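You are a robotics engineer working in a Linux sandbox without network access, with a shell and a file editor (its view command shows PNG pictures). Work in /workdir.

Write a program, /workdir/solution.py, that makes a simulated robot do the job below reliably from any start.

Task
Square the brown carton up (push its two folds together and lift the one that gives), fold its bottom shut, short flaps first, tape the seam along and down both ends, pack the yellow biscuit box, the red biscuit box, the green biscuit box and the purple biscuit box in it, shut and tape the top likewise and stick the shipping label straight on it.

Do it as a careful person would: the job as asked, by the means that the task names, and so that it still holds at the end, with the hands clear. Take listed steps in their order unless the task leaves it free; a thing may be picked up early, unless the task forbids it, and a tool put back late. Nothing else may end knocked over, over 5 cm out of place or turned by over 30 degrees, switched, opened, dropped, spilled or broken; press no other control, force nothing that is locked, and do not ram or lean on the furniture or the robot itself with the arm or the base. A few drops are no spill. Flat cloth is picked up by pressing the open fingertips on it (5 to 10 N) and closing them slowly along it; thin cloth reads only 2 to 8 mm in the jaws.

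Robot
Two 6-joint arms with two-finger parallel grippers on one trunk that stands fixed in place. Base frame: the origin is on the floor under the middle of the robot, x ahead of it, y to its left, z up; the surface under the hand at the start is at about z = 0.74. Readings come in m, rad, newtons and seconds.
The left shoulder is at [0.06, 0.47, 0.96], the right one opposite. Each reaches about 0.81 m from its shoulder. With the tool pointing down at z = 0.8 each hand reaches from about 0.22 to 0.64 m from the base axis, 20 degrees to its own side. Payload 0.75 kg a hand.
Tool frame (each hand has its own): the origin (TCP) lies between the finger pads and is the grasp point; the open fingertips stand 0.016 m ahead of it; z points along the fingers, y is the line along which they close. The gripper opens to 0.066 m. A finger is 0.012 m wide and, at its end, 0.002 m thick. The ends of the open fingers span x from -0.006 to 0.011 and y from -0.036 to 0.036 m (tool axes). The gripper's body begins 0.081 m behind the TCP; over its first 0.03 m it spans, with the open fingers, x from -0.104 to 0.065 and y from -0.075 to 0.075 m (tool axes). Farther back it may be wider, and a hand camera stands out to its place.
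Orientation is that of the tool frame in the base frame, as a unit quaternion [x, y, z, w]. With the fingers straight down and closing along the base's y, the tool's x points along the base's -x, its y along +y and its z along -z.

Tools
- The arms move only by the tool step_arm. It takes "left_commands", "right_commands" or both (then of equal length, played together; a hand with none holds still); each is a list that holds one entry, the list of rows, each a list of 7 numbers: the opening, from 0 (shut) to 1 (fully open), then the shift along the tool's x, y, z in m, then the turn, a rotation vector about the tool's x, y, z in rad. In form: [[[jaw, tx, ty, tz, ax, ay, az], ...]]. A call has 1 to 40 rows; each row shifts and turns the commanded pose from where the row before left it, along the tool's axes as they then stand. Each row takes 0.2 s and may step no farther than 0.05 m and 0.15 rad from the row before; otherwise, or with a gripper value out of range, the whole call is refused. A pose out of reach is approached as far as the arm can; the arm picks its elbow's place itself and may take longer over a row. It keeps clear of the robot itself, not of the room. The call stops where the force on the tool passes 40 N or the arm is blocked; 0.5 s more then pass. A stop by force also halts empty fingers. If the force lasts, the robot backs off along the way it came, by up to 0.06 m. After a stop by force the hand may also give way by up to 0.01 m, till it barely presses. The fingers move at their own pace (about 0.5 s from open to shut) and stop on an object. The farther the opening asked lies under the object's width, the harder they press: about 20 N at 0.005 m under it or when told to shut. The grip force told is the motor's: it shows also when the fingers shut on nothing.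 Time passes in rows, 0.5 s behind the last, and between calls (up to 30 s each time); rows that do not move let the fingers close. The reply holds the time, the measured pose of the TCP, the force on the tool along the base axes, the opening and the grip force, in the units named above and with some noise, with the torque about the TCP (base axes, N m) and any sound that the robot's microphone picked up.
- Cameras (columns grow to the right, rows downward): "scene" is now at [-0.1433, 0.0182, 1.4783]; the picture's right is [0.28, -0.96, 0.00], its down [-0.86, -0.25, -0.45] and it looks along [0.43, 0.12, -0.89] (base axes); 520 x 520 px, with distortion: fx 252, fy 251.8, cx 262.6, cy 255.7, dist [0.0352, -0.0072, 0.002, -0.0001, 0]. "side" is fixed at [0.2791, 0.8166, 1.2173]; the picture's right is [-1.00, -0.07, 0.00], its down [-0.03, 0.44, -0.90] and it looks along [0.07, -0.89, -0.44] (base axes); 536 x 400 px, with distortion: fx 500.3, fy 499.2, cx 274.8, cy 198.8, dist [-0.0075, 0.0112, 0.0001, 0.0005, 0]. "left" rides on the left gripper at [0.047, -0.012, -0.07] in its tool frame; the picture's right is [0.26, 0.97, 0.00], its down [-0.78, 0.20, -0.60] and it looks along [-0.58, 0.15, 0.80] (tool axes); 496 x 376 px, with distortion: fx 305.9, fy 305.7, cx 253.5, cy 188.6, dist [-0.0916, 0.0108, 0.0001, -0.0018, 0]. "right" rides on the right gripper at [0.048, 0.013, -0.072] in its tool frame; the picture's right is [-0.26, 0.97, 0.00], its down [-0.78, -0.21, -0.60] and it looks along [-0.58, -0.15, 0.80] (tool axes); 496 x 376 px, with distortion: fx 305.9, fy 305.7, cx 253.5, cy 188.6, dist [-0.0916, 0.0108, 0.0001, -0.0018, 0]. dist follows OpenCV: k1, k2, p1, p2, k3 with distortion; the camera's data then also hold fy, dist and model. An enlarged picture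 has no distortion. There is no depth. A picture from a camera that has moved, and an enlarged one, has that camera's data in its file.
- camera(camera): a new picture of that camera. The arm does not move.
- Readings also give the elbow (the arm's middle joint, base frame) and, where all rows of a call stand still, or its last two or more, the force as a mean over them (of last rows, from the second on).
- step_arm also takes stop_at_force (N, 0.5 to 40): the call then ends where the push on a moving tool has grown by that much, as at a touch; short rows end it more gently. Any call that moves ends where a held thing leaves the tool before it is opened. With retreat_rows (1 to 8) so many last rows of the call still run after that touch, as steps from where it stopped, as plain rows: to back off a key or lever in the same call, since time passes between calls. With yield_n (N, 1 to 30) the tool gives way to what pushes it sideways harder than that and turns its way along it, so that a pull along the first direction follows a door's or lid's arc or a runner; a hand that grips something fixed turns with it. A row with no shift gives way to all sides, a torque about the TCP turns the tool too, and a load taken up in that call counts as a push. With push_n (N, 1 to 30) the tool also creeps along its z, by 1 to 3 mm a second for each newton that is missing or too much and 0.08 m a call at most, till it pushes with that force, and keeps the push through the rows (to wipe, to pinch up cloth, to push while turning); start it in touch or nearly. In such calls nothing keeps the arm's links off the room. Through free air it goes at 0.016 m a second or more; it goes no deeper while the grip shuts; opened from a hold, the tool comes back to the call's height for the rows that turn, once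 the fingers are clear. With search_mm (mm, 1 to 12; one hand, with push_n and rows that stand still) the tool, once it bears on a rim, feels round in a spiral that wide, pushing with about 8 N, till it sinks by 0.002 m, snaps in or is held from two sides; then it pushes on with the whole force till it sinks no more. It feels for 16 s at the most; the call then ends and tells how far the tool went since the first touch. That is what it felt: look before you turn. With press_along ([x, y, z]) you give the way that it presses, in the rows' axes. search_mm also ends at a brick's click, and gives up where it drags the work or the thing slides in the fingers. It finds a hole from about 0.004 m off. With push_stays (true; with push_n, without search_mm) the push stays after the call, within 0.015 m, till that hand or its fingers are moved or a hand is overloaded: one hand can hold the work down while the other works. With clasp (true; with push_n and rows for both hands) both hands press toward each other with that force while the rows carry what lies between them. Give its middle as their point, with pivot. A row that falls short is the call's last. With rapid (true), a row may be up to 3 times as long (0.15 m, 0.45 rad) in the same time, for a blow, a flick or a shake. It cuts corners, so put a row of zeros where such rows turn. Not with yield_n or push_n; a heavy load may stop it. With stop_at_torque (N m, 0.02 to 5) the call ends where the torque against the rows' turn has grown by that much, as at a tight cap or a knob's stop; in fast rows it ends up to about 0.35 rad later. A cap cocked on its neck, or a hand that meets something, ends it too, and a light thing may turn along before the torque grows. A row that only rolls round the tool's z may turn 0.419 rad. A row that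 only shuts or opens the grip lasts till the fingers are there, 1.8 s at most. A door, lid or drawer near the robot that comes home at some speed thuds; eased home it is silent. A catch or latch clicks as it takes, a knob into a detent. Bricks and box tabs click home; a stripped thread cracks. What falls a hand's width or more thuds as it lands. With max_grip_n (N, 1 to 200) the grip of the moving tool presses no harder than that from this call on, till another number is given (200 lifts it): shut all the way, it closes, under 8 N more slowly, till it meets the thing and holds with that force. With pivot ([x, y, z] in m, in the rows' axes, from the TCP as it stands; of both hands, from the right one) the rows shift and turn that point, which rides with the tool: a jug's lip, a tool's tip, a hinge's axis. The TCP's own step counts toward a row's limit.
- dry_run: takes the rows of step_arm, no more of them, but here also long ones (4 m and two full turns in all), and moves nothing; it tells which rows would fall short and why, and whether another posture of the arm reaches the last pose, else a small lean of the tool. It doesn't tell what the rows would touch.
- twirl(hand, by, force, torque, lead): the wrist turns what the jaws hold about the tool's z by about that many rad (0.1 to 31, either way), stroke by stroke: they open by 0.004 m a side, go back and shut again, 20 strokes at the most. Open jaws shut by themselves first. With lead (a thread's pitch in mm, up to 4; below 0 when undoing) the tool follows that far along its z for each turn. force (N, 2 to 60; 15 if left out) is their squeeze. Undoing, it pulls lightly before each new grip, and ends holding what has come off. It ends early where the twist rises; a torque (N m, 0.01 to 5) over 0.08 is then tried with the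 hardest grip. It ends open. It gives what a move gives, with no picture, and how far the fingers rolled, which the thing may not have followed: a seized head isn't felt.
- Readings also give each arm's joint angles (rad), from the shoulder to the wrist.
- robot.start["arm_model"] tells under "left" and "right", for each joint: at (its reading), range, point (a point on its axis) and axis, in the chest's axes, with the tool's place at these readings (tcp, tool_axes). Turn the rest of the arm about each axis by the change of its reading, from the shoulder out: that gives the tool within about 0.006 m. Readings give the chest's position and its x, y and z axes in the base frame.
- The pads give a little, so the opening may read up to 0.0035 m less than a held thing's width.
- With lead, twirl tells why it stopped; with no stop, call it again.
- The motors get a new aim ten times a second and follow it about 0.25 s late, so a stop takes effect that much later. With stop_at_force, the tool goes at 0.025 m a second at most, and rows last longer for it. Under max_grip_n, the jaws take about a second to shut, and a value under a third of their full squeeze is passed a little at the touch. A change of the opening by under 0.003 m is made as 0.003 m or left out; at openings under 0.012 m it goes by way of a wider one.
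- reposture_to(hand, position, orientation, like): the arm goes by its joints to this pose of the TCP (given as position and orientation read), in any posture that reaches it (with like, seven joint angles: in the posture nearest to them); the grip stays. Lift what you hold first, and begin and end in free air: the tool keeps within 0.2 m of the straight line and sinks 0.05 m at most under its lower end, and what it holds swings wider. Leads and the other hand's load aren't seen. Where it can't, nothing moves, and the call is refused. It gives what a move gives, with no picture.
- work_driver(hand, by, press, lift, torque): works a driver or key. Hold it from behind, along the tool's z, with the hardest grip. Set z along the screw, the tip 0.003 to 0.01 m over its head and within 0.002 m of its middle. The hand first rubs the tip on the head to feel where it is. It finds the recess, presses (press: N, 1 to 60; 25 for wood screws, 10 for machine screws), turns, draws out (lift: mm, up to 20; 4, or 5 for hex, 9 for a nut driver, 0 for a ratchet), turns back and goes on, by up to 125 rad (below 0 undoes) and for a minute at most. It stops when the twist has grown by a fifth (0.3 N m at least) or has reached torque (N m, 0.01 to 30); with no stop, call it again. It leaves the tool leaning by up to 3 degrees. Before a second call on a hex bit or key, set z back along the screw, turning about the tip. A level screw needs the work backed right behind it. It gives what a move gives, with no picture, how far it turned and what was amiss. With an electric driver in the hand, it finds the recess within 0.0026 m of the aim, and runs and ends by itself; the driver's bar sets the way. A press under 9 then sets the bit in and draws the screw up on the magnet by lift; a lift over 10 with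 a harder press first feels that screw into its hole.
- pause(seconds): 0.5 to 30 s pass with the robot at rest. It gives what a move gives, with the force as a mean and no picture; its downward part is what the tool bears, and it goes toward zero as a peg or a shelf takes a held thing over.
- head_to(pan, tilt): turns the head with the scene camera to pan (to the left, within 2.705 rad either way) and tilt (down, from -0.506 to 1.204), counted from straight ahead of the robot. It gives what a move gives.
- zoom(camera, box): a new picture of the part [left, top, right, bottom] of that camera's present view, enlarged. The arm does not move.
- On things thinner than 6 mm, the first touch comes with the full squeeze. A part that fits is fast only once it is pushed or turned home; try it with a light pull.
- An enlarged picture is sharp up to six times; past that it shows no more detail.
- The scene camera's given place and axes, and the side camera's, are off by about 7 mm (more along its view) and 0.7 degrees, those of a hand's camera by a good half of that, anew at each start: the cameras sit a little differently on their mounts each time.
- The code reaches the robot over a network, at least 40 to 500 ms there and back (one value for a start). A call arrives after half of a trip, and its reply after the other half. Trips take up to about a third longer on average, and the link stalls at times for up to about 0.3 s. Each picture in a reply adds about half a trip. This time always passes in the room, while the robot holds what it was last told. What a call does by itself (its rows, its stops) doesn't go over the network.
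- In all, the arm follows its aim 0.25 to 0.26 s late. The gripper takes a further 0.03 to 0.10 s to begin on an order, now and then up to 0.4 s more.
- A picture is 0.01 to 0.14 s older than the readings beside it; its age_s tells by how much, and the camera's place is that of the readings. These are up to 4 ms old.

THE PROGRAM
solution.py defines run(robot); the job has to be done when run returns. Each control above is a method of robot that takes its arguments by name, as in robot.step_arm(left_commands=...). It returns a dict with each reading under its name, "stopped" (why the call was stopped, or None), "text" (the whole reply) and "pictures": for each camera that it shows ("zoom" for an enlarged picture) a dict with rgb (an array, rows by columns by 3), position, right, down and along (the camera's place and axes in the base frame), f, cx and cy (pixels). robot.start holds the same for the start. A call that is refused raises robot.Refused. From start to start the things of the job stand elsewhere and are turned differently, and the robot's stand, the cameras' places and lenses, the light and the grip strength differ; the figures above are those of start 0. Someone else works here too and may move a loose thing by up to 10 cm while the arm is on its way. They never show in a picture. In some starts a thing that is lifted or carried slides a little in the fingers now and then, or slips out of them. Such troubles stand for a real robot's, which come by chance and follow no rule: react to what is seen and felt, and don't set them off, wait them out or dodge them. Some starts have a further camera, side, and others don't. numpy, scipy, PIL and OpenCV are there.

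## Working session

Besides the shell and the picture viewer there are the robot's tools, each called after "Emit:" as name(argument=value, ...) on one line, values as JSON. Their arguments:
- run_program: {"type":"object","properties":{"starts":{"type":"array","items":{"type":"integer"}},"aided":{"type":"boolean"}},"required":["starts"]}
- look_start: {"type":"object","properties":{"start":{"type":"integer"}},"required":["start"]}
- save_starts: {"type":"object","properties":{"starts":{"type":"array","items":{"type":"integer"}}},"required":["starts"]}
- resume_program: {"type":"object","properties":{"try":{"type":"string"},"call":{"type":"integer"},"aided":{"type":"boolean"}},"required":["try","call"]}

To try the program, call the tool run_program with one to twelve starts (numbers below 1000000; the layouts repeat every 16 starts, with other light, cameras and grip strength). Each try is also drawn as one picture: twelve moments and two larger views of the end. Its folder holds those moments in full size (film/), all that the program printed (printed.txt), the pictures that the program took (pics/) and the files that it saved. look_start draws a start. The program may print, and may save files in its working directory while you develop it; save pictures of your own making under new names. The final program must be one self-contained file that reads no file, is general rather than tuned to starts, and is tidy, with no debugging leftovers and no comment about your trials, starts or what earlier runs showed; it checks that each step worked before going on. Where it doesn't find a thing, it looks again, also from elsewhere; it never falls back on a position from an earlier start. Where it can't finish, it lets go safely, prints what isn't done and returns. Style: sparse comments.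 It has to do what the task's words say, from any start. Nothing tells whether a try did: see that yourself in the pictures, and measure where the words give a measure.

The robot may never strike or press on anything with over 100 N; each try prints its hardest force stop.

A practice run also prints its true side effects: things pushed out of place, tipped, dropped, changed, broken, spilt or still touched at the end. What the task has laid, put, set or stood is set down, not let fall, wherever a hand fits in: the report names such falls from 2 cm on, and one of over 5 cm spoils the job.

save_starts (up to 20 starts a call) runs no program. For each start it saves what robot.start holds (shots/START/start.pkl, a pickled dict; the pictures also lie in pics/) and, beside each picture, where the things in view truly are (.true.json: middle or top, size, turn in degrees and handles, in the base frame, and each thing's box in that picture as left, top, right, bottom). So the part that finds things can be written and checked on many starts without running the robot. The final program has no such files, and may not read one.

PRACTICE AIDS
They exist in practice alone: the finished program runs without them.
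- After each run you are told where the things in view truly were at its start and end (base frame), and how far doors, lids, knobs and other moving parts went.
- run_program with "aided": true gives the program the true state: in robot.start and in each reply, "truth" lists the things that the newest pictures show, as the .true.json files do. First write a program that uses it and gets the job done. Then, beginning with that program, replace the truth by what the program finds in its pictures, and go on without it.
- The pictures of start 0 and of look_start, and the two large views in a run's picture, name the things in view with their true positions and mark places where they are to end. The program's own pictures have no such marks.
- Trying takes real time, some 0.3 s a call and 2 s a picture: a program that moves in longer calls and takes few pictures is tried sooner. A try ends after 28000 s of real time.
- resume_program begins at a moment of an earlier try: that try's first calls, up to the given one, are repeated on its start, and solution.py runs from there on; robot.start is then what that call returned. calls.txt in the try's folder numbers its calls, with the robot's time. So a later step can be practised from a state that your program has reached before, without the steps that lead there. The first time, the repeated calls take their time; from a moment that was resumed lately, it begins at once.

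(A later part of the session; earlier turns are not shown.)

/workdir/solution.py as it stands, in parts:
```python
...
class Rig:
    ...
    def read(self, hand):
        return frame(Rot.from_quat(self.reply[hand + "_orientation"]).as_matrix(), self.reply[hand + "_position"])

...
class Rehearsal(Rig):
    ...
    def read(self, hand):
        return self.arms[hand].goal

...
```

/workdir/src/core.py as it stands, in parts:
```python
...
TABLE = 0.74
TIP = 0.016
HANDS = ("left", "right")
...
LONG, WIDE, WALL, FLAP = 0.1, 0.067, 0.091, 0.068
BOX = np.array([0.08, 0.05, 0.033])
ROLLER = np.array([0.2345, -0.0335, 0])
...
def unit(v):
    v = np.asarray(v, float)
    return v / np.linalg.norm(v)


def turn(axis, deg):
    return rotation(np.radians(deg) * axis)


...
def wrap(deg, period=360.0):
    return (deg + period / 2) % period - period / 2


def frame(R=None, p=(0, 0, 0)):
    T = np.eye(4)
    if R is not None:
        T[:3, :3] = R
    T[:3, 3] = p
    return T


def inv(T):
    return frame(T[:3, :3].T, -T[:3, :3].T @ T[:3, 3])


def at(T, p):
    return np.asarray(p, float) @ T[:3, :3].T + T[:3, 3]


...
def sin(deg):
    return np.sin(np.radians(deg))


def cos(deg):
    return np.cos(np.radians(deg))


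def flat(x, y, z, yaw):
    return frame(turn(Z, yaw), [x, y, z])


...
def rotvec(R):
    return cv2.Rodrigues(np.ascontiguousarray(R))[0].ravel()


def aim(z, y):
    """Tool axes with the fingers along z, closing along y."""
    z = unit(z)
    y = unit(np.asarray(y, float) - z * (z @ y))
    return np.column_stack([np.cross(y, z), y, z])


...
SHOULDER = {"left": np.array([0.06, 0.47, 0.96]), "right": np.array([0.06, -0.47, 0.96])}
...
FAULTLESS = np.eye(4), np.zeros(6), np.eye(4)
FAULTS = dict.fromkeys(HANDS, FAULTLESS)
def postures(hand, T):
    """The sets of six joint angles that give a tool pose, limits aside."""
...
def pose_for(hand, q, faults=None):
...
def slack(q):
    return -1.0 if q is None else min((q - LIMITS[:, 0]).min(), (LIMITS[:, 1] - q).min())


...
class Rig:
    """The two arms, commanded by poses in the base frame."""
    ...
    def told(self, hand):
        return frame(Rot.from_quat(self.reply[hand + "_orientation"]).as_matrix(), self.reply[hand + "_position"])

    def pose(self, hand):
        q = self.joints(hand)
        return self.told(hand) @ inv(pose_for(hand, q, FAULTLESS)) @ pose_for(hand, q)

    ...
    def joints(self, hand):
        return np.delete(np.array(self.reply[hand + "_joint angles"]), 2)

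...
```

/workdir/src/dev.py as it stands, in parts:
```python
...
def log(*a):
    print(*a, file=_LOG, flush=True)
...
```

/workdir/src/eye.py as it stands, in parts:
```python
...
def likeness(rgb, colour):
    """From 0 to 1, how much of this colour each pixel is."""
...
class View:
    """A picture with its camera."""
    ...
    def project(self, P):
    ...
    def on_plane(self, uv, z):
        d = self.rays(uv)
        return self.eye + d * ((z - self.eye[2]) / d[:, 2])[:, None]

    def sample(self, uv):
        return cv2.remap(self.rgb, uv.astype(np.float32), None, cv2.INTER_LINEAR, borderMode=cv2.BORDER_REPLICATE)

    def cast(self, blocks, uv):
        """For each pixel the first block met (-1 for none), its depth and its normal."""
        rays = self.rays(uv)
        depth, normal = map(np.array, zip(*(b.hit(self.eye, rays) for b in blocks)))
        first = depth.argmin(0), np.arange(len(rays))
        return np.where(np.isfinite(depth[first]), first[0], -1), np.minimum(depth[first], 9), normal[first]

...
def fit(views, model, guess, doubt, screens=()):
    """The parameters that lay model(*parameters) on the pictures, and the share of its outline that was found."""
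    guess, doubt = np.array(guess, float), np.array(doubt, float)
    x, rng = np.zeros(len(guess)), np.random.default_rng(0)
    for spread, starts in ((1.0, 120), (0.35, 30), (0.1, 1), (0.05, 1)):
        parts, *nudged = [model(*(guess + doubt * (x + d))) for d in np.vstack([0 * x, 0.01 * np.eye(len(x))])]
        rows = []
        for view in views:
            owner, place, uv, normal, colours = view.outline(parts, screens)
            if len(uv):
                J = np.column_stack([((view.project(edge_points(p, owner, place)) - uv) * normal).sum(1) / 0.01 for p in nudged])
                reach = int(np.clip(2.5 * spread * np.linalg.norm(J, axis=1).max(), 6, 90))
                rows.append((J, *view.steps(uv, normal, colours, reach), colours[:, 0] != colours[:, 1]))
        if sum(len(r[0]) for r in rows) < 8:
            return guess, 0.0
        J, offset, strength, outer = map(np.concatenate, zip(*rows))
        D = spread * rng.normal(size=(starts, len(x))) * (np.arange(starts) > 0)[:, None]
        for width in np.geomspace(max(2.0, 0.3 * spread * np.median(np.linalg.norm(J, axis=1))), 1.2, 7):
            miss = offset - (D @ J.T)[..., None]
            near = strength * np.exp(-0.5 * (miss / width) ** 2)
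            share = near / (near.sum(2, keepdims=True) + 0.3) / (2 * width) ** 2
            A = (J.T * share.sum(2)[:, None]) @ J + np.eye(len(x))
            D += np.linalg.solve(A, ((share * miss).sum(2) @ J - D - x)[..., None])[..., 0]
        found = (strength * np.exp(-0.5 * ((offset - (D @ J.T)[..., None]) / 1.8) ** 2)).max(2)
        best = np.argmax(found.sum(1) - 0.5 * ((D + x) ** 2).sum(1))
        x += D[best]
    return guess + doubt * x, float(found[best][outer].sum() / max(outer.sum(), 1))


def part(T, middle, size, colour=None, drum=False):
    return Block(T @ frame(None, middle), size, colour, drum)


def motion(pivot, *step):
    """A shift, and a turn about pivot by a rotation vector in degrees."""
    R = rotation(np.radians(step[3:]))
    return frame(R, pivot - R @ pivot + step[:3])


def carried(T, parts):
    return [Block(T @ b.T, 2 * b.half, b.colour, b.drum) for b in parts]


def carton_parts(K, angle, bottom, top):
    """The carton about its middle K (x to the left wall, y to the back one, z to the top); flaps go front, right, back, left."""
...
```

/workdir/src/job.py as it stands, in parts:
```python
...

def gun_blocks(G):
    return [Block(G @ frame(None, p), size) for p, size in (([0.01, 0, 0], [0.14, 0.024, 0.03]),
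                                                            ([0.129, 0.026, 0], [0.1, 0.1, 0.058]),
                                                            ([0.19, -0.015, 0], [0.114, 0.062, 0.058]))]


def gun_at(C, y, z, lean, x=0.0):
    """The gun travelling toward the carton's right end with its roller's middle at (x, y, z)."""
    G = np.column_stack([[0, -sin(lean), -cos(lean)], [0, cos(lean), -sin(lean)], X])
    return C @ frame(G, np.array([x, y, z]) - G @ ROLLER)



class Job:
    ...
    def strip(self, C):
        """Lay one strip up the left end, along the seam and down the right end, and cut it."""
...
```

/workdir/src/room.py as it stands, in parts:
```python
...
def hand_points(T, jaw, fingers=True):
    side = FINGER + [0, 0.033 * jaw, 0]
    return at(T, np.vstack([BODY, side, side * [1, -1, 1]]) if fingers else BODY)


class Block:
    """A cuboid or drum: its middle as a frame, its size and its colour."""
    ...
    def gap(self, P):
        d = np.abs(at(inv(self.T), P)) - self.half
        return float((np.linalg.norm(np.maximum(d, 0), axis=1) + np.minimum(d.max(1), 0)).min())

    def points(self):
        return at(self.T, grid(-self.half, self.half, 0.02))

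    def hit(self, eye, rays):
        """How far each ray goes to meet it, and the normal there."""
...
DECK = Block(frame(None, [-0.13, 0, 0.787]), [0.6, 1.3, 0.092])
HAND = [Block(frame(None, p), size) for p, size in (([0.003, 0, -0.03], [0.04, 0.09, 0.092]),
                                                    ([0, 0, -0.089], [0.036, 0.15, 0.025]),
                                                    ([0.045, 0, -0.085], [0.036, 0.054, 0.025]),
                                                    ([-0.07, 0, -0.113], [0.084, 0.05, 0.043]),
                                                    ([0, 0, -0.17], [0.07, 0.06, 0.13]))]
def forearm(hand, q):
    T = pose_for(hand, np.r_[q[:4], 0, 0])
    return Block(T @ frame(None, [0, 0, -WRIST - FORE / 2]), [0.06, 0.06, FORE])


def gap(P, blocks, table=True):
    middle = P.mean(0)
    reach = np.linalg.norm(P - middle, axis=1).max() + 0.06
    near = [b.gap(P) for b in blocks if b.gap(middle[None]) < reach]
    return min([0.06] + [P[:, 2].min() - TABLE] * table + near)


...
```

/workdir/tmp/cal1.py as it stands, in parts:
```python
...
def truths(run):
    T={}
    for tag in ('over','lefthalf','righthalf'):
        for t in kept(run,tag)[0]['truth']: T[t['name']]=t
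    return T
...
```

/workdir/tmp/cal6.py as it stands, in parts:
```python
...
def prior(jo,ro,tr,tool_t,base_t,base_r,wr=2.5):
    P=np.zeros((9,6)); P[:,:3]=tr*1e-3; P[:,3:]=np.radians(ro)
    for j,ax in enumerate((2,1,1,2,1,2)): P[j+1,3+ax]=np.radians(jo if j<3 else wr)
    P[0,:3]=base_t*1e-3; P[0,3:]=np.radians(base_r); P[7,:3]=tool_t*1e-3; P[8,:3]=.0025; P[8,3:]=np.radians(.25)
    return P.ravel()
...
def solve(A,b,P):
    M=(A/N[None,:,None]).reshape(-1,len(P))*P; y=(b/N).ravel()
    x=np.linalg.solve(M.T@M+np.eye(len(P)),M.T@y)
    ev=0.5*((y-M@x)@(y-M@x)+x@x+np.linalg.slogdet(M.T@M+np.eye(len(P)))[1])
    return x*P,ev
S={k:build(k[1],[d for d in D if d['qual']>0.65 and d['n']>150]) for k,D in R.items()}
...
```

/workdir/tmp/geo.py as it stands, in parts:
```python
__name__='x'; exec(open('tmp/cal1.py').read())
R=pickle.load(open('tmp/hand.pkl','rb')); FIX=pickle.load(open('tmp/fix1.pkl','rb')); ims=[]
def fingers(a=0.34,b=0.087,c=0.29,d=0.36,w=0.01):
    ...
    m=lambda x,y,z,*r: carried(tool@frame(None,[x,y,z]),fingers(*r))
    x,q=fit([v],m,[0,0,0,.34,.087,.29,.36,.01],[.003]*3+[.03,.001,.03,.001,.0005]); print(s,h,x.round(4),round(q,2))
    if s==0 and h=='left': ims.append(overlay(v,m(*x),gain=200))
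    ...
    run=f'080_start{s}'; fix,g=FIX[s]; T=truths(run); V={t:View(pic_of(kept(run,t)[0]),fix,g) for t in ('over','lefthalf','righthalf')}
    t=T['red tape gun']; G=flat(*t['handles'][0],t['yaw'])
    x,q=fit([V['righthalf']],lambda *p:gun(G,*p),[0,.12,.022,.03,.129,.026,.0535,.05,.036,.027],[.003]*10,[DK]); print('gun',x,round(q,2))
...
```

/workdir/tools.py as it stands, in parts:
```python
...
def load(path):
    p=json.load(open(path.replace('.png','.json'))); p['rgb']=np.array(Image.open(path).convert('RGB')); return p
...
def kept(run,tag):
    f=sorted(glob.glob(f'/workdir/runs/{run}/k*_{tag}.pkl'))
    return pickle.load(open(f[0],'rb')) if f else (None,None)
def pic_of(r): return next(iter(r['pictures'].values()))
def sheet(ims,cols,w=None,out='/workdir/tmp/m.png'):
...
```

View /workdir/tmp/m.png

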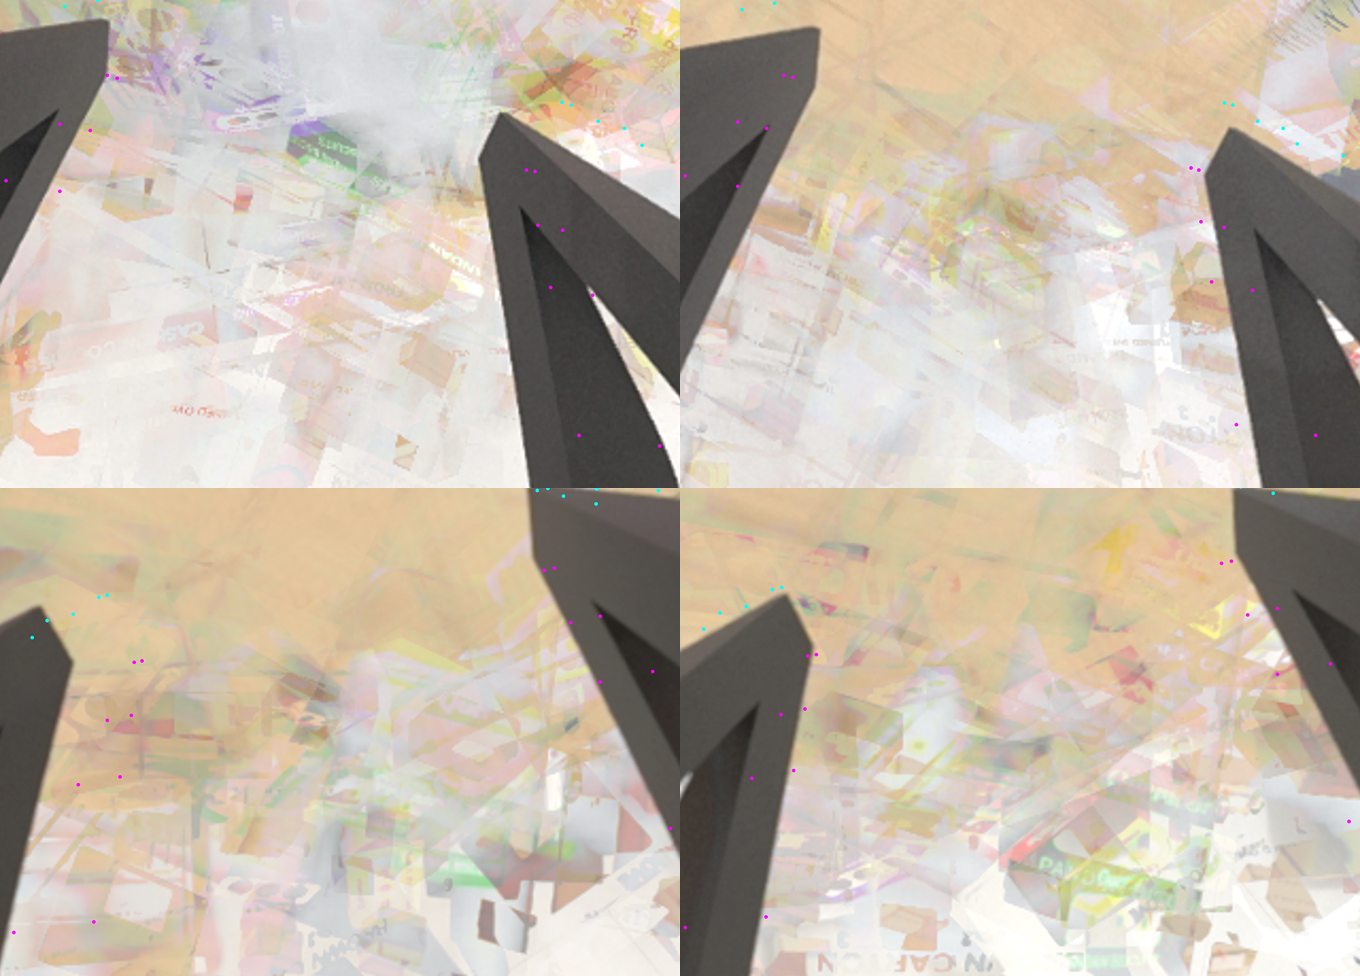

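```bash
cd /workdir && python3 - <<'E'
s=open('tmp/geo.py').read()
s=s.replace("x,q=fit([v],m,[0,0,0,.34,.087,.29,.36,.01],[.003]*3+[.03,.001,.03,.001,.0005]); print(s,h,x.round(4),round(q,2))",
"""x,q=max((fit([v],lambda *p:m(*p,.337,.087,.243),np.array([-.58,0,.8])*a,[.004]*3) for a in(-.008,0,.008)),key=lambda r:r[1])
    A,b=S[s,h]; P=prior(1,0,.3,0,3.2,.45,1.9); P[48:51]=[.004,.004,.008]; k=solve(A,b,P)[0].reshape(9,6)[8]; M=inv(tool)@v.T
    kin=M[:3,:3]@k[:3]+np.cross(M[:3,:3]@k[3:],[0,0,TIP]-M[:3,3]); print(s,h,(1000*x).round(1),(-1000*kin).round(1),round(q,2)); x=[*x,.337,.087,.243]""")
s=s.replace("R=pickle.load(open('tmp/hand.pkl','rb')); FIX","exec(open('tmp/cal6.py').read()); FIX")
s=s.replace("    t=T['red tape gun']; G","    if 'red tape gun' not in T: continue\n    t=T['red tape gun']; G")
open('tmp/geo.py','w').write(s)
E
python3 tmp/geo.py | sort -s -k1,1
```

```text
      board [ 0.6487 -0.0597 -4.2086  0.4118  0.3064 17.4806] 0.58
      board [ 0.6287 -0.1619 -0.1779  0.4131  0.3089 16.3962] 0.53
   feeder [0.0372 0.1184 0.1193 0.0735] 0.79
   feeder [0.0427 0.1098 0.118  0.0718] 0.79
0 left [-8.1 -4.  10.2] [-7.7 -2.2 10.6] 0.46
0 right [ 0.1  2.5 -5.5] [ 0.6  0.2 -0.7] 0.48
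2 left [-4.1 -3.1 -2. ] [-4.2 -3.3  1.4] 0.5
2 right [  6.8  -3.9 -11.6] [  6.9  -4.1 -11.8] 0.48
4 left [-3.5  3.3  1. ] [-3.5  4.   3.1] 0.48
4 right [-3.3 -0.1  2.6] [-2.  -0.3  2.1] 0.48
5 left [ 0.4 -3.  -2.1] [ 1.7 -3.7  2.5] 0.46
5 right [ 0.6  1.5 -2.7] [ 1.6  0.5 -1.8] 0.48
gun [0.001  0.1195 0.0211 0.0262 0.1294 0.0278 0.0537 0.0488 0.0361 0.0255] 0.65
gun [0.0013 0.1214 0.0222 0.0261 0.1296 0.0271 0.0538 0.0485 0.0361 0.0257] 0.66
```

```bash
cd /workdir
cat > src/sight.py <<'E'


BISCUITS = ("yellow", "red", "green", "purple")
LABEL_TOP, GUN_HEIGHT = TABLE + 0.075, TABLE + 0.029
ROLL = np.array([0.1295, 0.0273, 0])
OPEN, SHUT = (0, 0, 0, 0), (90, 90, 90, 90)
PLATE = [Block(frame(None, [-0.0317, 0, 0.828]), [0.4176, 1.206, 0.01], "dark"),
         Block(frame(None, [-0.2064, 0, 0.836]), [0.0848, 0.0848, 0.006], "white", True)]
STANDS = [Block(frame(None, [-0.01, y, 0.88]), [0.2, 0.2, 0.09]) for y in (-0.52, 0.52)] + [Block(frame(None, [-0.2, 0, 1]), [0.04, 0.04, 0.33])]
FINGERTIPS = [b for s in (1, -1) for b in (
    Block(frame(None, [0.004, s * 0.0338, TIP - 0.002]), [0.01, 0.0015, 0.004], "dark"),
    part(frame(aim([0.337, -s * 0.087, 1], Y), [-0.001, s * 0.033, TIP]), [0.002, s * 0.0005, -0.016], [0.004, 0.001, 0.028], "dark"),
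    part(frame(aim([-0.243, -s * 0.36, 1], Y), [0.009, s * 0.0345, TIP]), [-0.002, -s * 0.0005, -0.016], [0.004, 0.001, 0.028], "dark"))]


def lying_frame(F, angle):
    """The carton's middle when it lies on a long wall whose middle is F."""
    return F @ frame(np.column_stack([Y, Z, X]), [0, -WIDE * cos(angle), 0.003 + WIDE * sin(angle)])


def standing_parts(C, angle=90, flaps=OPEN):
    """The carton under C, the middle of its upper creases; flaps go far, right, near, left."""
    below = OPEN if C[2, 3] > TABLE + WALL + FLAP / 2 else SHUT
    return carton_parts(C @ frame(turn(Z, 90), [0, 0, -WALL / 2]), angle, below, flaps)


def gun_parts(G):
    return [part(G, [0.001, 0, 0], [0.12, 0.022, 0.026], "red"), part(G, ROLL, [0.1075, 0.1075, 0.0487], "tape", True),
            part(G, ROLL, [0.072, 0.072, 0.051], "red", True), part(G, ROLLER, [0.024, 0.024, 0.05], "dark", True)]


def feeder_parts(x, y, yaw):
    L = flat(x, y, LABEL_TOP, yaw)
    return [Block(L, [0.09, 0.06, 0.0004], "white"), part(L, [0.038, 0, -0.038], [0.118, 0.118, 0.074], "dark")]


def board_parts(x, y, yaw):
    return [part(flat(x, y, TABLE, yaw) @ frame(turn(Y, 17)), [0.002, 0, 0.154], [0.004, 0.412, 0.308], "white")]


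def table_grey(rgb):
    c = rgb.reshape(-1, 3) + 1.0
    return np.median(c[(np.abs(np.log(c / c[:, 1:2])).max(1) < 0.22) & (c[:, 1] > 70)], 0)


def plane(z):
    return np.stack(np.meshgrid(np.arange(0.1, 0.8, 0.004), np.arange(-0.6, 0.6, 0.004), z, indexing="ij"), -1)[:, :, 0]


def spots(view, colours, z, size, yaws=(0,), count=3):
    """Where a patch of these colours and this size may lie at height z, as x, y and yaw, likeliest first."""
    P = plane(z)
    rgb = view.sample(view.project(P))
    like = cv2.morphologyEx(np.max([likeness(rgb, c) for c in colours], 0), cv2.MORPH_CLOSE, np.ones((3, 3)))
    like = (like - 0.4) * np.isinf(PLATE[0].hit(view.eye, P.reshape(-1, 3) - view.eye)[0]).reshape(like.shape)
    around = np.stack(np.meshgrid(*[np.arange(-55, 56) * 0.004] * 2, indexing="ij"), -1)
    outside = [(np.abs(around @ turn(Z, yaw)[:2, :2]) - np.divide(size, 2)).max(2) for yaw in yaws]
    score = np.array([cv2.filter2D(like, -1, (d < 0) * 2.0 - (d < 0.016)) for d in outside])
    found = []
    for _ in range(count):
        k, i, j = np.unravel_index(score.argmax(), score.shape)
        found.append((*P[i, j, :2], yaws[k]))
        score[:, np.linalg.norm(P - P[i, j], axis=2) < 0.05] = -np.inf
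    return found


class Sight:
    """Finds things by laying models of them on the pictures, and keeps the rig's room up to date."""

    def __init__(self, rig):
        self.rig, self.robot = rig, rig.robot
        self.fix, self.grey, self.mount, self.seen = np.eye(4), {"scene": 128.0}, {}, {}
        self.rated = {h: inv(rig.told(h)) @ View(self.robot.start["pictures"][h]).T for h in HANDS}

    def zoom(self, P, size):
        """The scene camera's enlarged view of everything within size of P."""
        whole = View(self.whole, self.fix)
        half = min(size * whole.K[0, 0] / at(inv(whole.T), P)[2], len(whole.rgb) / 2)
        corner = np.clip(whole.project(P) - half, 0, len(whole.rgb) - 2 * half)
        box = [int(v) for v in (*corner, *corner + int(2 * half))]
        return View(self.robot.zoom(camera="scene", box=box)["pictures"]["zoom"], self.fix, self.grey["scene"])

    def overview(self):
        return self.zoom([0.42, -0.03, TABLE], 0.5)

    def screens(self, *but):
        """What may hide a thing: the robot and the other things."""
        arms = [b for h in HANDS for b in carried(self.rig.pose(h), HAND) + [forearm(h, self.rig.joints(h))]]
        return [DECK, PLATE[0], *arms, *(b for name, parts in self.seen.items() if name not in but for b in parts)]

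    def align_head(self):
        """Correct the scene camera's place by the robot's own base plate."""
        self.robot.head_to(pan=0.0, tilt=1.0)
        self.whole = self.robot.camera(camera="scene")["pictures"]["scene"]
        whole = View(self.whole)
        self.grey["scene"] = table_grey(128 * whole.sample(whole.project(plane(TABLE)[35:125, 75:225])))
        views = [self.zoom(P, 0.22) for P in ([0.1, 0.45, 0.833], [0.1, -0.45, 0.833], [-0.22, 0.13, 0.833], [-0.22, -0.13, 0.833])]
        x, share = fit(views + [self.overview()], lambda *p: carried(motion(whole.eye, *p), PLATE), [0] * 6, [0.007] * 3 + [0.7] * 3, STANDS)
        if share > 0.5:
            self.fix = inv(motion(whole.eye, *x) @ whole.T) @ whole.T
            self.fix = inv(whole.T) @ inv(motion(whole.eye, *x)) @ whole.T

    def search(self, name, view, model, guesses, doubt, size, least=0.45):
        """The best fit from any of the guesses, taken again in a closer view; None if there is none."""
        screens = self.screens(name)
        x, share = max((fit([view], model, guess, doubt, screens) for guess in guesses), key=lambda r: r[1])
        if share < 0.7 * least:
            return None
        middle = np.mean([b.T[:3, 3] for b in model(*x)], 0)
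        x, share = fit([self.zoom(middle, size)], model, x, np.multiply(doubt, 0.4), screens)
        self.note(name, x, share)
        if share < least:
            return None
        self.seen[name] = model(*x)
        return x

    def note(self, *what):
        pass

    def flat_carton(self, view):
        def model(x, y, yaw):
            return carton_parts(lying_frame(flat(x, y, TABLE, yaw), 2), 2, OPEN, OPEN)

        guesses = [(x - WIDE * sin(yaw), y + WIDE * cos(yaw), yaw)
                   for x, y, yaw in spots(view, ["card"], TABLE + 0.008, (0.227, 0.334), range(-60, 61, 4), 2)]
        x = self.search("carton", view, model, guesses, (0.008, 0.008, 3), 0.24)
        return None if x is None else flat(*x[:2], TABLE, x[2])

    def biscuit(self, name, view, floor=TABLE):
        """A biscuit box as a block, whichever face it rests on."""
        places = spots(view, [name], floor + 0.02, (0.085, 0.055), range(0, 180, 15), 3 if name == "red" else 2)
        for size, least in ((BOX, 0.62), (BOX[[0, 2, 1]], 0.62), (BOX[[1, 2, 0]], 0.62), (BOX, 0.4)):
            def model(x, y, yaw):
                return [Block(flat(x, y, floor + size[2] / 2, yaw), size, name)]

            guesses = [(x, y, yaw + more) for x, y, yaw in places for more in (0, -30, 30, 90)]
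            if self.search(name, view, model, guesses, (0.008, 0.008, 12), 0.11, least) is not None:
                self.rig.room[name] = self.seen[name][0]
                return self.seen[name][0]
        return None

    def gun(self, view):
        def lying(x, y, yaw):
            return flat(x, y, GUN_HEIGHT, yaw) @ frame(None, -ROLL)

        guesses = [(x, y, yaw) for x, y, _ in spots(view, ["tape", "red"], GUN_HEIGHT + 0.01, (0.1, 0.1), count=2) for yaw in range(-60, 61, 20)]
        x = self.search("gun", view, lambda *p: gun_parts(lying(*p)), guesses, (0.01, 0.01, 8), 0.2)
        if x is None:
            return None
        self.rig.room.update(zip(("handle", "roll", "nose"), gun_blocks(lying(*x))))
        return lying(*x)

    def feeder(self, view):
        guesses = spots(view, ["white"], LABEL_TOP, (0.09, 0.06), range(-45, 46, 5), 4)
        x = self.search("feeder", view, feeder_parts, guesses, (0.006, 0.006, 5), 0.12)
        if x is None:
            return None
        self.rig.room.update(zip(("label", "feeder"), self.seen["feeder"]))
        return self.rig.room["label"].T

    def surroundings(self, view):
        """Enter the instruction board and the things of other jobs in the room."""
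        guesses = [(x, y, 0) for x in (0.61, 0.67) for y in (-0.25, -0.15, -0.05, 0.05)]
        x = self.search("board", view, board_parts, guesses, (0.02, 0.03, 3), 0.3, 0.3)
        B = board_parts(*(guesses[2] if x is None else x))[0].T
        self.rig.room["board"] = part(B, [0.01, 0, 0], [0.024, 0.42, 0.31])
        P = plane(TABLE)
        rgb = view.sample(view.project(P))
        known = view.cast([Block(b.T, 2 * b.half + 0.012) for b in self.screens()], view.project(P).reshape(-1, 2))[0] >= 0
        other = cv2.erode(((np.ptp(rgb, axis=2) > 0.2) & ~known.reshape(rgb.shape[:2])).astype(np.uint8), np.ones((3, 3))) > 0
        edge = P[other & (P[..., 1] > 0.1) & (P[..., 0] < 0.55), 1].min(initial=0.6) - 0.006
        self.rig.room["low things"] = Block(flat(0.38, edge + 0.3, TABLE + 0.015, 0), [0.4, 0.6, 0.03])
        self.rig.room["tall things"] = Block(flat(0.5, edge + 0.5, TABLE + 0.07, 0), [0.6, 0.6, 0.14])
        self.note("edge", edge)

    def hand_view(self, hand, shot=None, faults=None):
        q, pic = shot or (self.rig.joints(hand), self.robot.camera(camera=hand)["pictures"][hand])
        fix = inv(pose_for(hand, q, FAULTLESS) @ self.rated[hand]) @ pose_for(hand, q, faults) @ self.mount[hand]
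        return View(pic, fix, self.grey[hand])

    def lookouts(self, hand, target, count=12):
        """Varied postures in free air from which the hand's camera sees target."""
        rng, ray, found = np.random.default_rng(1), self.rated[hand][:3, :3] @ unit([0, -0.25, 1]), []
        for R in Rot.random(20000, rng).as_matrix():
            if (R @ ray)[2] < -0.4 and (R[2, 0] < -0.5 or len(found) % 2):
                T = frame(R, target - R @ (rng.uniform(0.24, 0.36) * ray + self.rated[hand][:3, 3]))
                P = hand_points(T, 1)
                found += [q for q in postures(hand, T) if slack(q) > 0.2 and abs(q[4]) > 0.3 and abs(q[3]) < 1.9 and P[:, 2].min() > LABEL_TOP + 0.03
                          and gap(np.vstack([P, forearm(hand, q).points()]), self.rig.room.values()) > 0.04][:1]
                if len(found) == count:
                    break
        while found:
            yield found.pop(int(np.argmin([np.abs(q - self.rig.arms[hand].q).max() for q in found])))

    def align_hand(self, hand, shots, things, middle):
        """Work out the arm's true geometry from its camera's pictures of its fingertips and of known things."""
        self.grey[hand] = table_grey(np.array([pic["rgb"][::4, ::4] for _, pic in shots]))
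        fingers = View(dict(shots[0][1], rgb=np.median([pic["rgb"] for _, pic in shots], 0)), grey=self.grey[hand])
        tool = fingers.T @ inv(self.rated[hand])
        shift, _ = max((fit([fingers], lambda *p: carried(tool @ frame(None, p), FINGERTIPS), depth * self.rated[hand][:3, 2], [0.004] * 3)
                        for depth in (-0.016, -0.008, 0, 0.008, 0.016)), key=lambda r: r[1])
        doubt = np.r_[[0.003] * 3, [0.45] * 3, np.radians([1, 1, 1, 2, 2, 2]), [0.002] * 3, [0.3] * 3]

        def geometry(p):
            p = p * doubt
            return (motion(SHOULDER[hand], *p[:6]), p[6:12], frame(None, p[12:15])), motion(TIP * Z, *-shift, *p[15:]) @ self.rated[hand]

        def misfit(p):
            faults, mount = geometry(p)
            errors = [tool @ pose_for(hand, q, faults) @ mount @ inv(camera) for q, tool, camera in sightings]
            return np.r_[np.ravel([((at(E, middle) - middle) / 0.0012, rotvec(E[:3, :3]) / 0.005) for E in errors]), p]

        p = np.zeros(len(doubt))
        for spread in (1.0, 0.4):
            faults, self.mount[hand] = geometry(p)
            sightings = []
            for q, pic in shots:
                view = self.hand_view(hand, (q, pic), faults)
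                T = view.T @ inv(self.mount[hand])
                screens = [DECK] + [part(T, [0.003, s * 0.045, -0.025], [0.03, 0.024, 0.08]) for s in (1, -1)]
                x, share = fit([view], lambda *m: carried(inv(motion(T[:3, 3], *m)), things), [0] * 6, spread * np.repeat([0.008, 2.5], 3), screens)
                if share > 0.6:
                    sightings.append((q, T @ inv(pose_for(hand, q, faults)), motion(T[:3, 3], *x) @ view.T))
            result = least_squares(misfit, p, loss="soft_l1", f_scale=2)
            p = result.x
            self.note(hand, len(sightings), np.std(result.fun[:-len(p)]), 1000 * shift, p)
        FAULTS[hand], self.mount[hand] = geometry(p)
        return len(sightings) >= 5
E
python3 - <<'E'
s=open('/workdir/src/sight.py').read()
s=s.replace("            self.fix = inv(motion(whole.eye, *x) @ whole.T) @ whole.T\n","")
open('/workdir/src/sight.py','w').write(s)
j=open('/workdir/src/job.py').read()
a=j.index('def gun_blocks'); b=j.index('def gun_at')
j=j[:a]+j[b:]
open('/workdir/src/job.py','w').write(j)
s=s.replace("def feeder_parts",'''def gun_blocks(G):
    return [part(G, [0.01, 0, 0], [0.14, 0.024, 0.03]), part(G, ROLL, [0.1, 0.1, 0.058]), part(G, [0.19, -0.015, 0], [0.114, 0.062, 0.058])]


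def feeder_parts''')
open('/workdir/src/sight.py','w').write(s)
E
cat > tmp/s1.py <<'E'
__name__='x'; exec(open('tmp/cal1.py').read())
class Bot:
    def __init__(s,n):
        s.run=f'080_start{n}'; s.start=pickle.load(open(f'shots/{n}/start.pkl','rb')); s.pics=[pic_of(kept(s.run,t)[0]) for t in ('over','lefthalf','righthalf','basel','baser','mast','full_scene')]
        for h in HANDS:
            T=frame(aim(-Z,Y),[.27,.5 if h=='left' else -.52,1.06]); s.start[h+'_position']=T[:3,3]; s.start[h+'_joint angles']=np.insert(postures(h,T)[0],2,0)
    def head_to(s,**k): pass
    def camera(s,camera): return {'pictures':{'scene':s.pics[-1]}}
    def zoom(s,camera,box):
        w=View(s.pics[-1]); c=w.on_plane([np.add(box[:2],box[2:])/2],.8)[0]
        if box[2]-box[0]>200: return {'pictures':{'zoom':s.pics[0]}}
        return {'pictures':{'zoom':min(s.pics[1:-1],key=lambda p:np.abs(View(p).project(c)-260).max()/p['f'])}}
for n in (0,1,2,4,5,6,8,10):
    t0=time.time(); b=Bot(n); st=pickle.load(open(f'shots/{n}/start.pkl','rb')); real=b.start; b.start=st; rig=Rig(b); S=Sight(rig); rig.reply=real; T=truths(b.run); out=[]
    def note(name,x,share=0,*more):
        t=T.get({'carton':'brown carton','feeder':'shipping label'}.get(name,name+' biscuit box'))
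        out.append(f"{name[:3]} "+(f"{1000*(x[0]-t['centre'][0]):.0f},{1000*(x[1]-t['centre'][1]):.0f},{wrap(x[2]-t['yaw'],90):.0f}" if t else str(np.round(x,3)))+f" {share:.2f}")
    S.note=note; S.align_head(); v=S.overview(); S.gun(v); S.feeder(v)
    for c in BISCUITS: S.biscuit(c,v)
    S.flat_carton(v); S.surroundings(v); print(n,*out,round(time.time()-t0),sep=' | ')
E
python3 tmp/s1.py
```

```text
0 | gun [ 0.402 -0.207  6.497] 0.66 | fee -2,-1,-0 0.74 | yel -3,-0,-1 0.93 | red -86,-415,40 0.34 | gre -3,1,-0 0.92 | pur -2,1,0 0.94 | car -0,-0,0 0.88 | boa [ 0.596  0.092 -3.114] 0.81 | edg 0.106 0.00 | 7
1 | gun [ 0.437 -0.319 -2.174] 0.66 | fee -3,1,0 0.71 | yel -3,2,-0 0.81 | red -2,1,-1 0.86 | gre -2,2,-1 0.88 | pur -3,2,-1 0.93 | car -1,-0,1 0.87 | boa [ 0.617 -0.162  0.995] 0.76 | edg 0.306 0.00 | 4
2 | gun [ 0.427 -0.375  0.308] 0.69 | fee -3,-2,0 0.79 | yel -2,-1,0 0.94 | red -2,-2,-0 0.95 | gre -2,-1,-1 0.84 | pur -2,0,-0 0.70 | car -0,-2,-0 0.85 | boa [ 0.645 -0.059 -3.985] 0.90 | edg 0.254 0.00 | 5
4 | gun [ 0.48  -0.372 -0.968] 0.60 | fee 12,2,-0 0.65 | yel 6,1,0 0.97 | red 13,-1,0 0.95 | gre 14,-2,-0 0.93 | pur 13,-5,-1 0.75 | car 5,-2,-0 0.53 | boa [ 0.698 -0.109 -0.108] 0.97 | edg 0.258 0.00 | 6
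5 | gun [ 0.421 -0.416 -0.213] 0.66 | fee -1,2,0 0.74 | yel -0,2,-0 0.97 | red -0,1,-1 0.90 | gre -0,1,-1 0.75 | pur 0,1,-0 0.94 | car 2,1,-0 0.77 | boa [ 0.628 -0.165  0.152] 0.82 | edg 0.206 0.00 | 5
6 | gun [ 0.427 -0.327 -0.996] 0.64 | fee -1,0,0 0.73 | yel 2,1,1 0.97 | red 1,1,-0 0.96 | gre 2,1,0 0.90 | pur 2,0,-0 0.82 | car 1,-1,0 0.72 | boa [ 0.615 -0.153 -0.687] 0.74 | edg 0.31 0.00 | 6
8 | gun [ 0.49  -0.329 -2.333] 0.65 | fee 3,1,0 0.73 | yel 2,1,1 0.96 | red 4,1,0 0.99 | gre 4,-0,-0 0.98 | pur 4,-1,0 0.86 | car 4,0,-0 0.82 | boa [ 0.666 -0.087 -5.487] 0.91 | edg 0.306 0.00 | 6
10 | gun [ 0.527 -0.247 -4.021] 0.66 | fee -2,1,-0 0.76 | yel -0,0,-0 0.95 | red -1,1,1 0.96 | gre -1,1,-1 0.93 | pur -0,0,-2 0.82 | car 0,0,-0 0.84 | boa [ 0.682 -0.121  0.082] 0.96 | edg 0.358 0.00 | 5
```

```bash
cd /workdir && python3 - <<'E'
s=open('src/sight.py').read()
a=s.index('def spots('); b=s.index('class Sight')
fn=s[a:b]; s=s[:a]+s[b:]
fn=fn.replace('def spots(view,','def spots(self, name, view,').replace("np.isinf(PLATE[0].hit(view.eye, P.reshape(-1, 3) - view.eye)[0]).reshape(like.shape)","self.unhidden(view, P, name)")
fn='''def unhidden(self, view, P, *but):
    """Which of the points no known thing hides."""
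    screens = [Block(b.T, 2 * b.half + 0.008, drum=b.drum) for b in self.screens(*but)]
    depth = view.cast(screens, view.project(P).reshape(-1, 2))[1].reshape(P.shape[:-1])
    return depth > at(inv(view.T), P)[..., 2]

'''+fn.rstrip()+'\n\n'
fn=''.join('    '+l if l.strip() else l for l in fn.splitlines(True))
s=s.replace('    def search(self',fn+'    def search(self')
s=s.replace('spots(view, ["card"]','self.spots("carton", view, ["card"]').replace('spots(view, [name]','self.spots(name, view, [name]').replace('spots(view, ["tape"','self.spots("gun", view, ["tape"').replace('spots(view, ["white"]','self.spots("feeder", view, ["white"]')
s=s.replace('''        known = view.cast([Block(b.T, 2 * b.half + 0.012) for b in self.screens()], view.project(P).reshape(-1, 2))[0] >= 0
''','').replace("& ~known.reshape(rgb.shape[:2]))","& self.unhidden(view, P))")
s=s.replace("fit(views + [self.overview()],","fit(views + [self.overview(), View(self.whole, grey=self.grey[\"scene\"])],")
open('src/sight.py','w').write(s)
e=open('src/eye.py').read().replace("max(outer.sum(), 1)","max(outer.sum(), 30)"); open('src/eye.py','w').write(e)
E
python3 tmp/s1.py | cut -c1-200 | sed -n '1p;4p'; cat tmp/lay2.py | head -30; python3 tmp/lay2.py
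```

```text
0 | gun [ 0.402 -0.207  6.493] 0.67 | fee -2,-1,0 0.74 | yel -2,-0,-1 0.94 | red -2,-0,-1 0.89 | gre -3,0,-0 0.92 | pur -2,1,0 0.94 | car -0,-0,0 0.88 | boa [ 0.596  0.092 -3.138] 0.82 | edg 0.406 0.0
4 | gun [ 0.473 -0.368 -0.403] 0.67 | fee 2,1,0 0.73 | yel 1,1,0 0.96 | red 3,0,0 0.98 | gre 3,-0,-0 0.97 | pur 3,-1,-1 0.76 | car 3,-1,-0 0.79 | boa [ 0.682 -0.11  -0.212] 0.95 | edg 0.258 0.00 | 10
exec(open('tmp/ld.py').read()); exec(open('tmp/lays.py').read())
from PIL import Image, ImageDraw
def draw(L, extra=(), S=520):
    im=Image.new('RGB',(480,300),'white'); d=ImageDraw.Draw(im)
    px=lambda p:((0.42-p[1])*S,(0.72-p[0])*S)
    def rect(T,sx,sy,c,fill=None,o=(0,0)):
        d.polygon([px(at(T,[o[0]+a*sx/2,o[1]+b*sy/2,0])) for a,b in ((1,1),(1,-1),(-1,-1),(-1,1))],outline=c,fill=fill)
    for x in np.arange(0.2,0.71,0.1): d.line([px((x,0.42)),px((x,-0.5))],fill=(225,225,225))
    for y in np.arange(-0.4,0.41,0.1): d.line([px((0.72,y)),px((0.15,y))],fill=(225,225,225) if abs(y)>.01 else (170,170,170))
    d.line([px((0.17,.42)),px((0.17,-.5))],fill='black',width=2); d.line([px((L['board'],.25)),px((L['board'],-.35))],fill='gray',width=3)
    rect(L['flat'],0.228,0.334,'brown',(230,205,170),(0,-0.067))
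    for n,B in L['boxes'].items(): rect(B,.08,.05,'black',n)
    rect(L['feeder'],.12,.118,'black',(60,60,90)); rect(L['feeder'],.09,.06,'black','white',(-0.04,0))
    rect(L['gun'],.12,.022,'black','red'); rect(L['gun'],.185,.125,'red',None,(.155,.017))
    for T,sx,sy in extra: rect(T,sx,sy,'blue')
    return im,d
if __name__=='__main__':
    M=Image.new('RGB',(1920,1200))
    for s in range(16):
        im,d=draw(layout(s),[(flat(.31,-.03,0,30),.14,.206)]); d.text((5,5),str(s),fill='black'); M.paste(im,(s%4*480,s//4*300))
    M.save('tmp/m.png')
```

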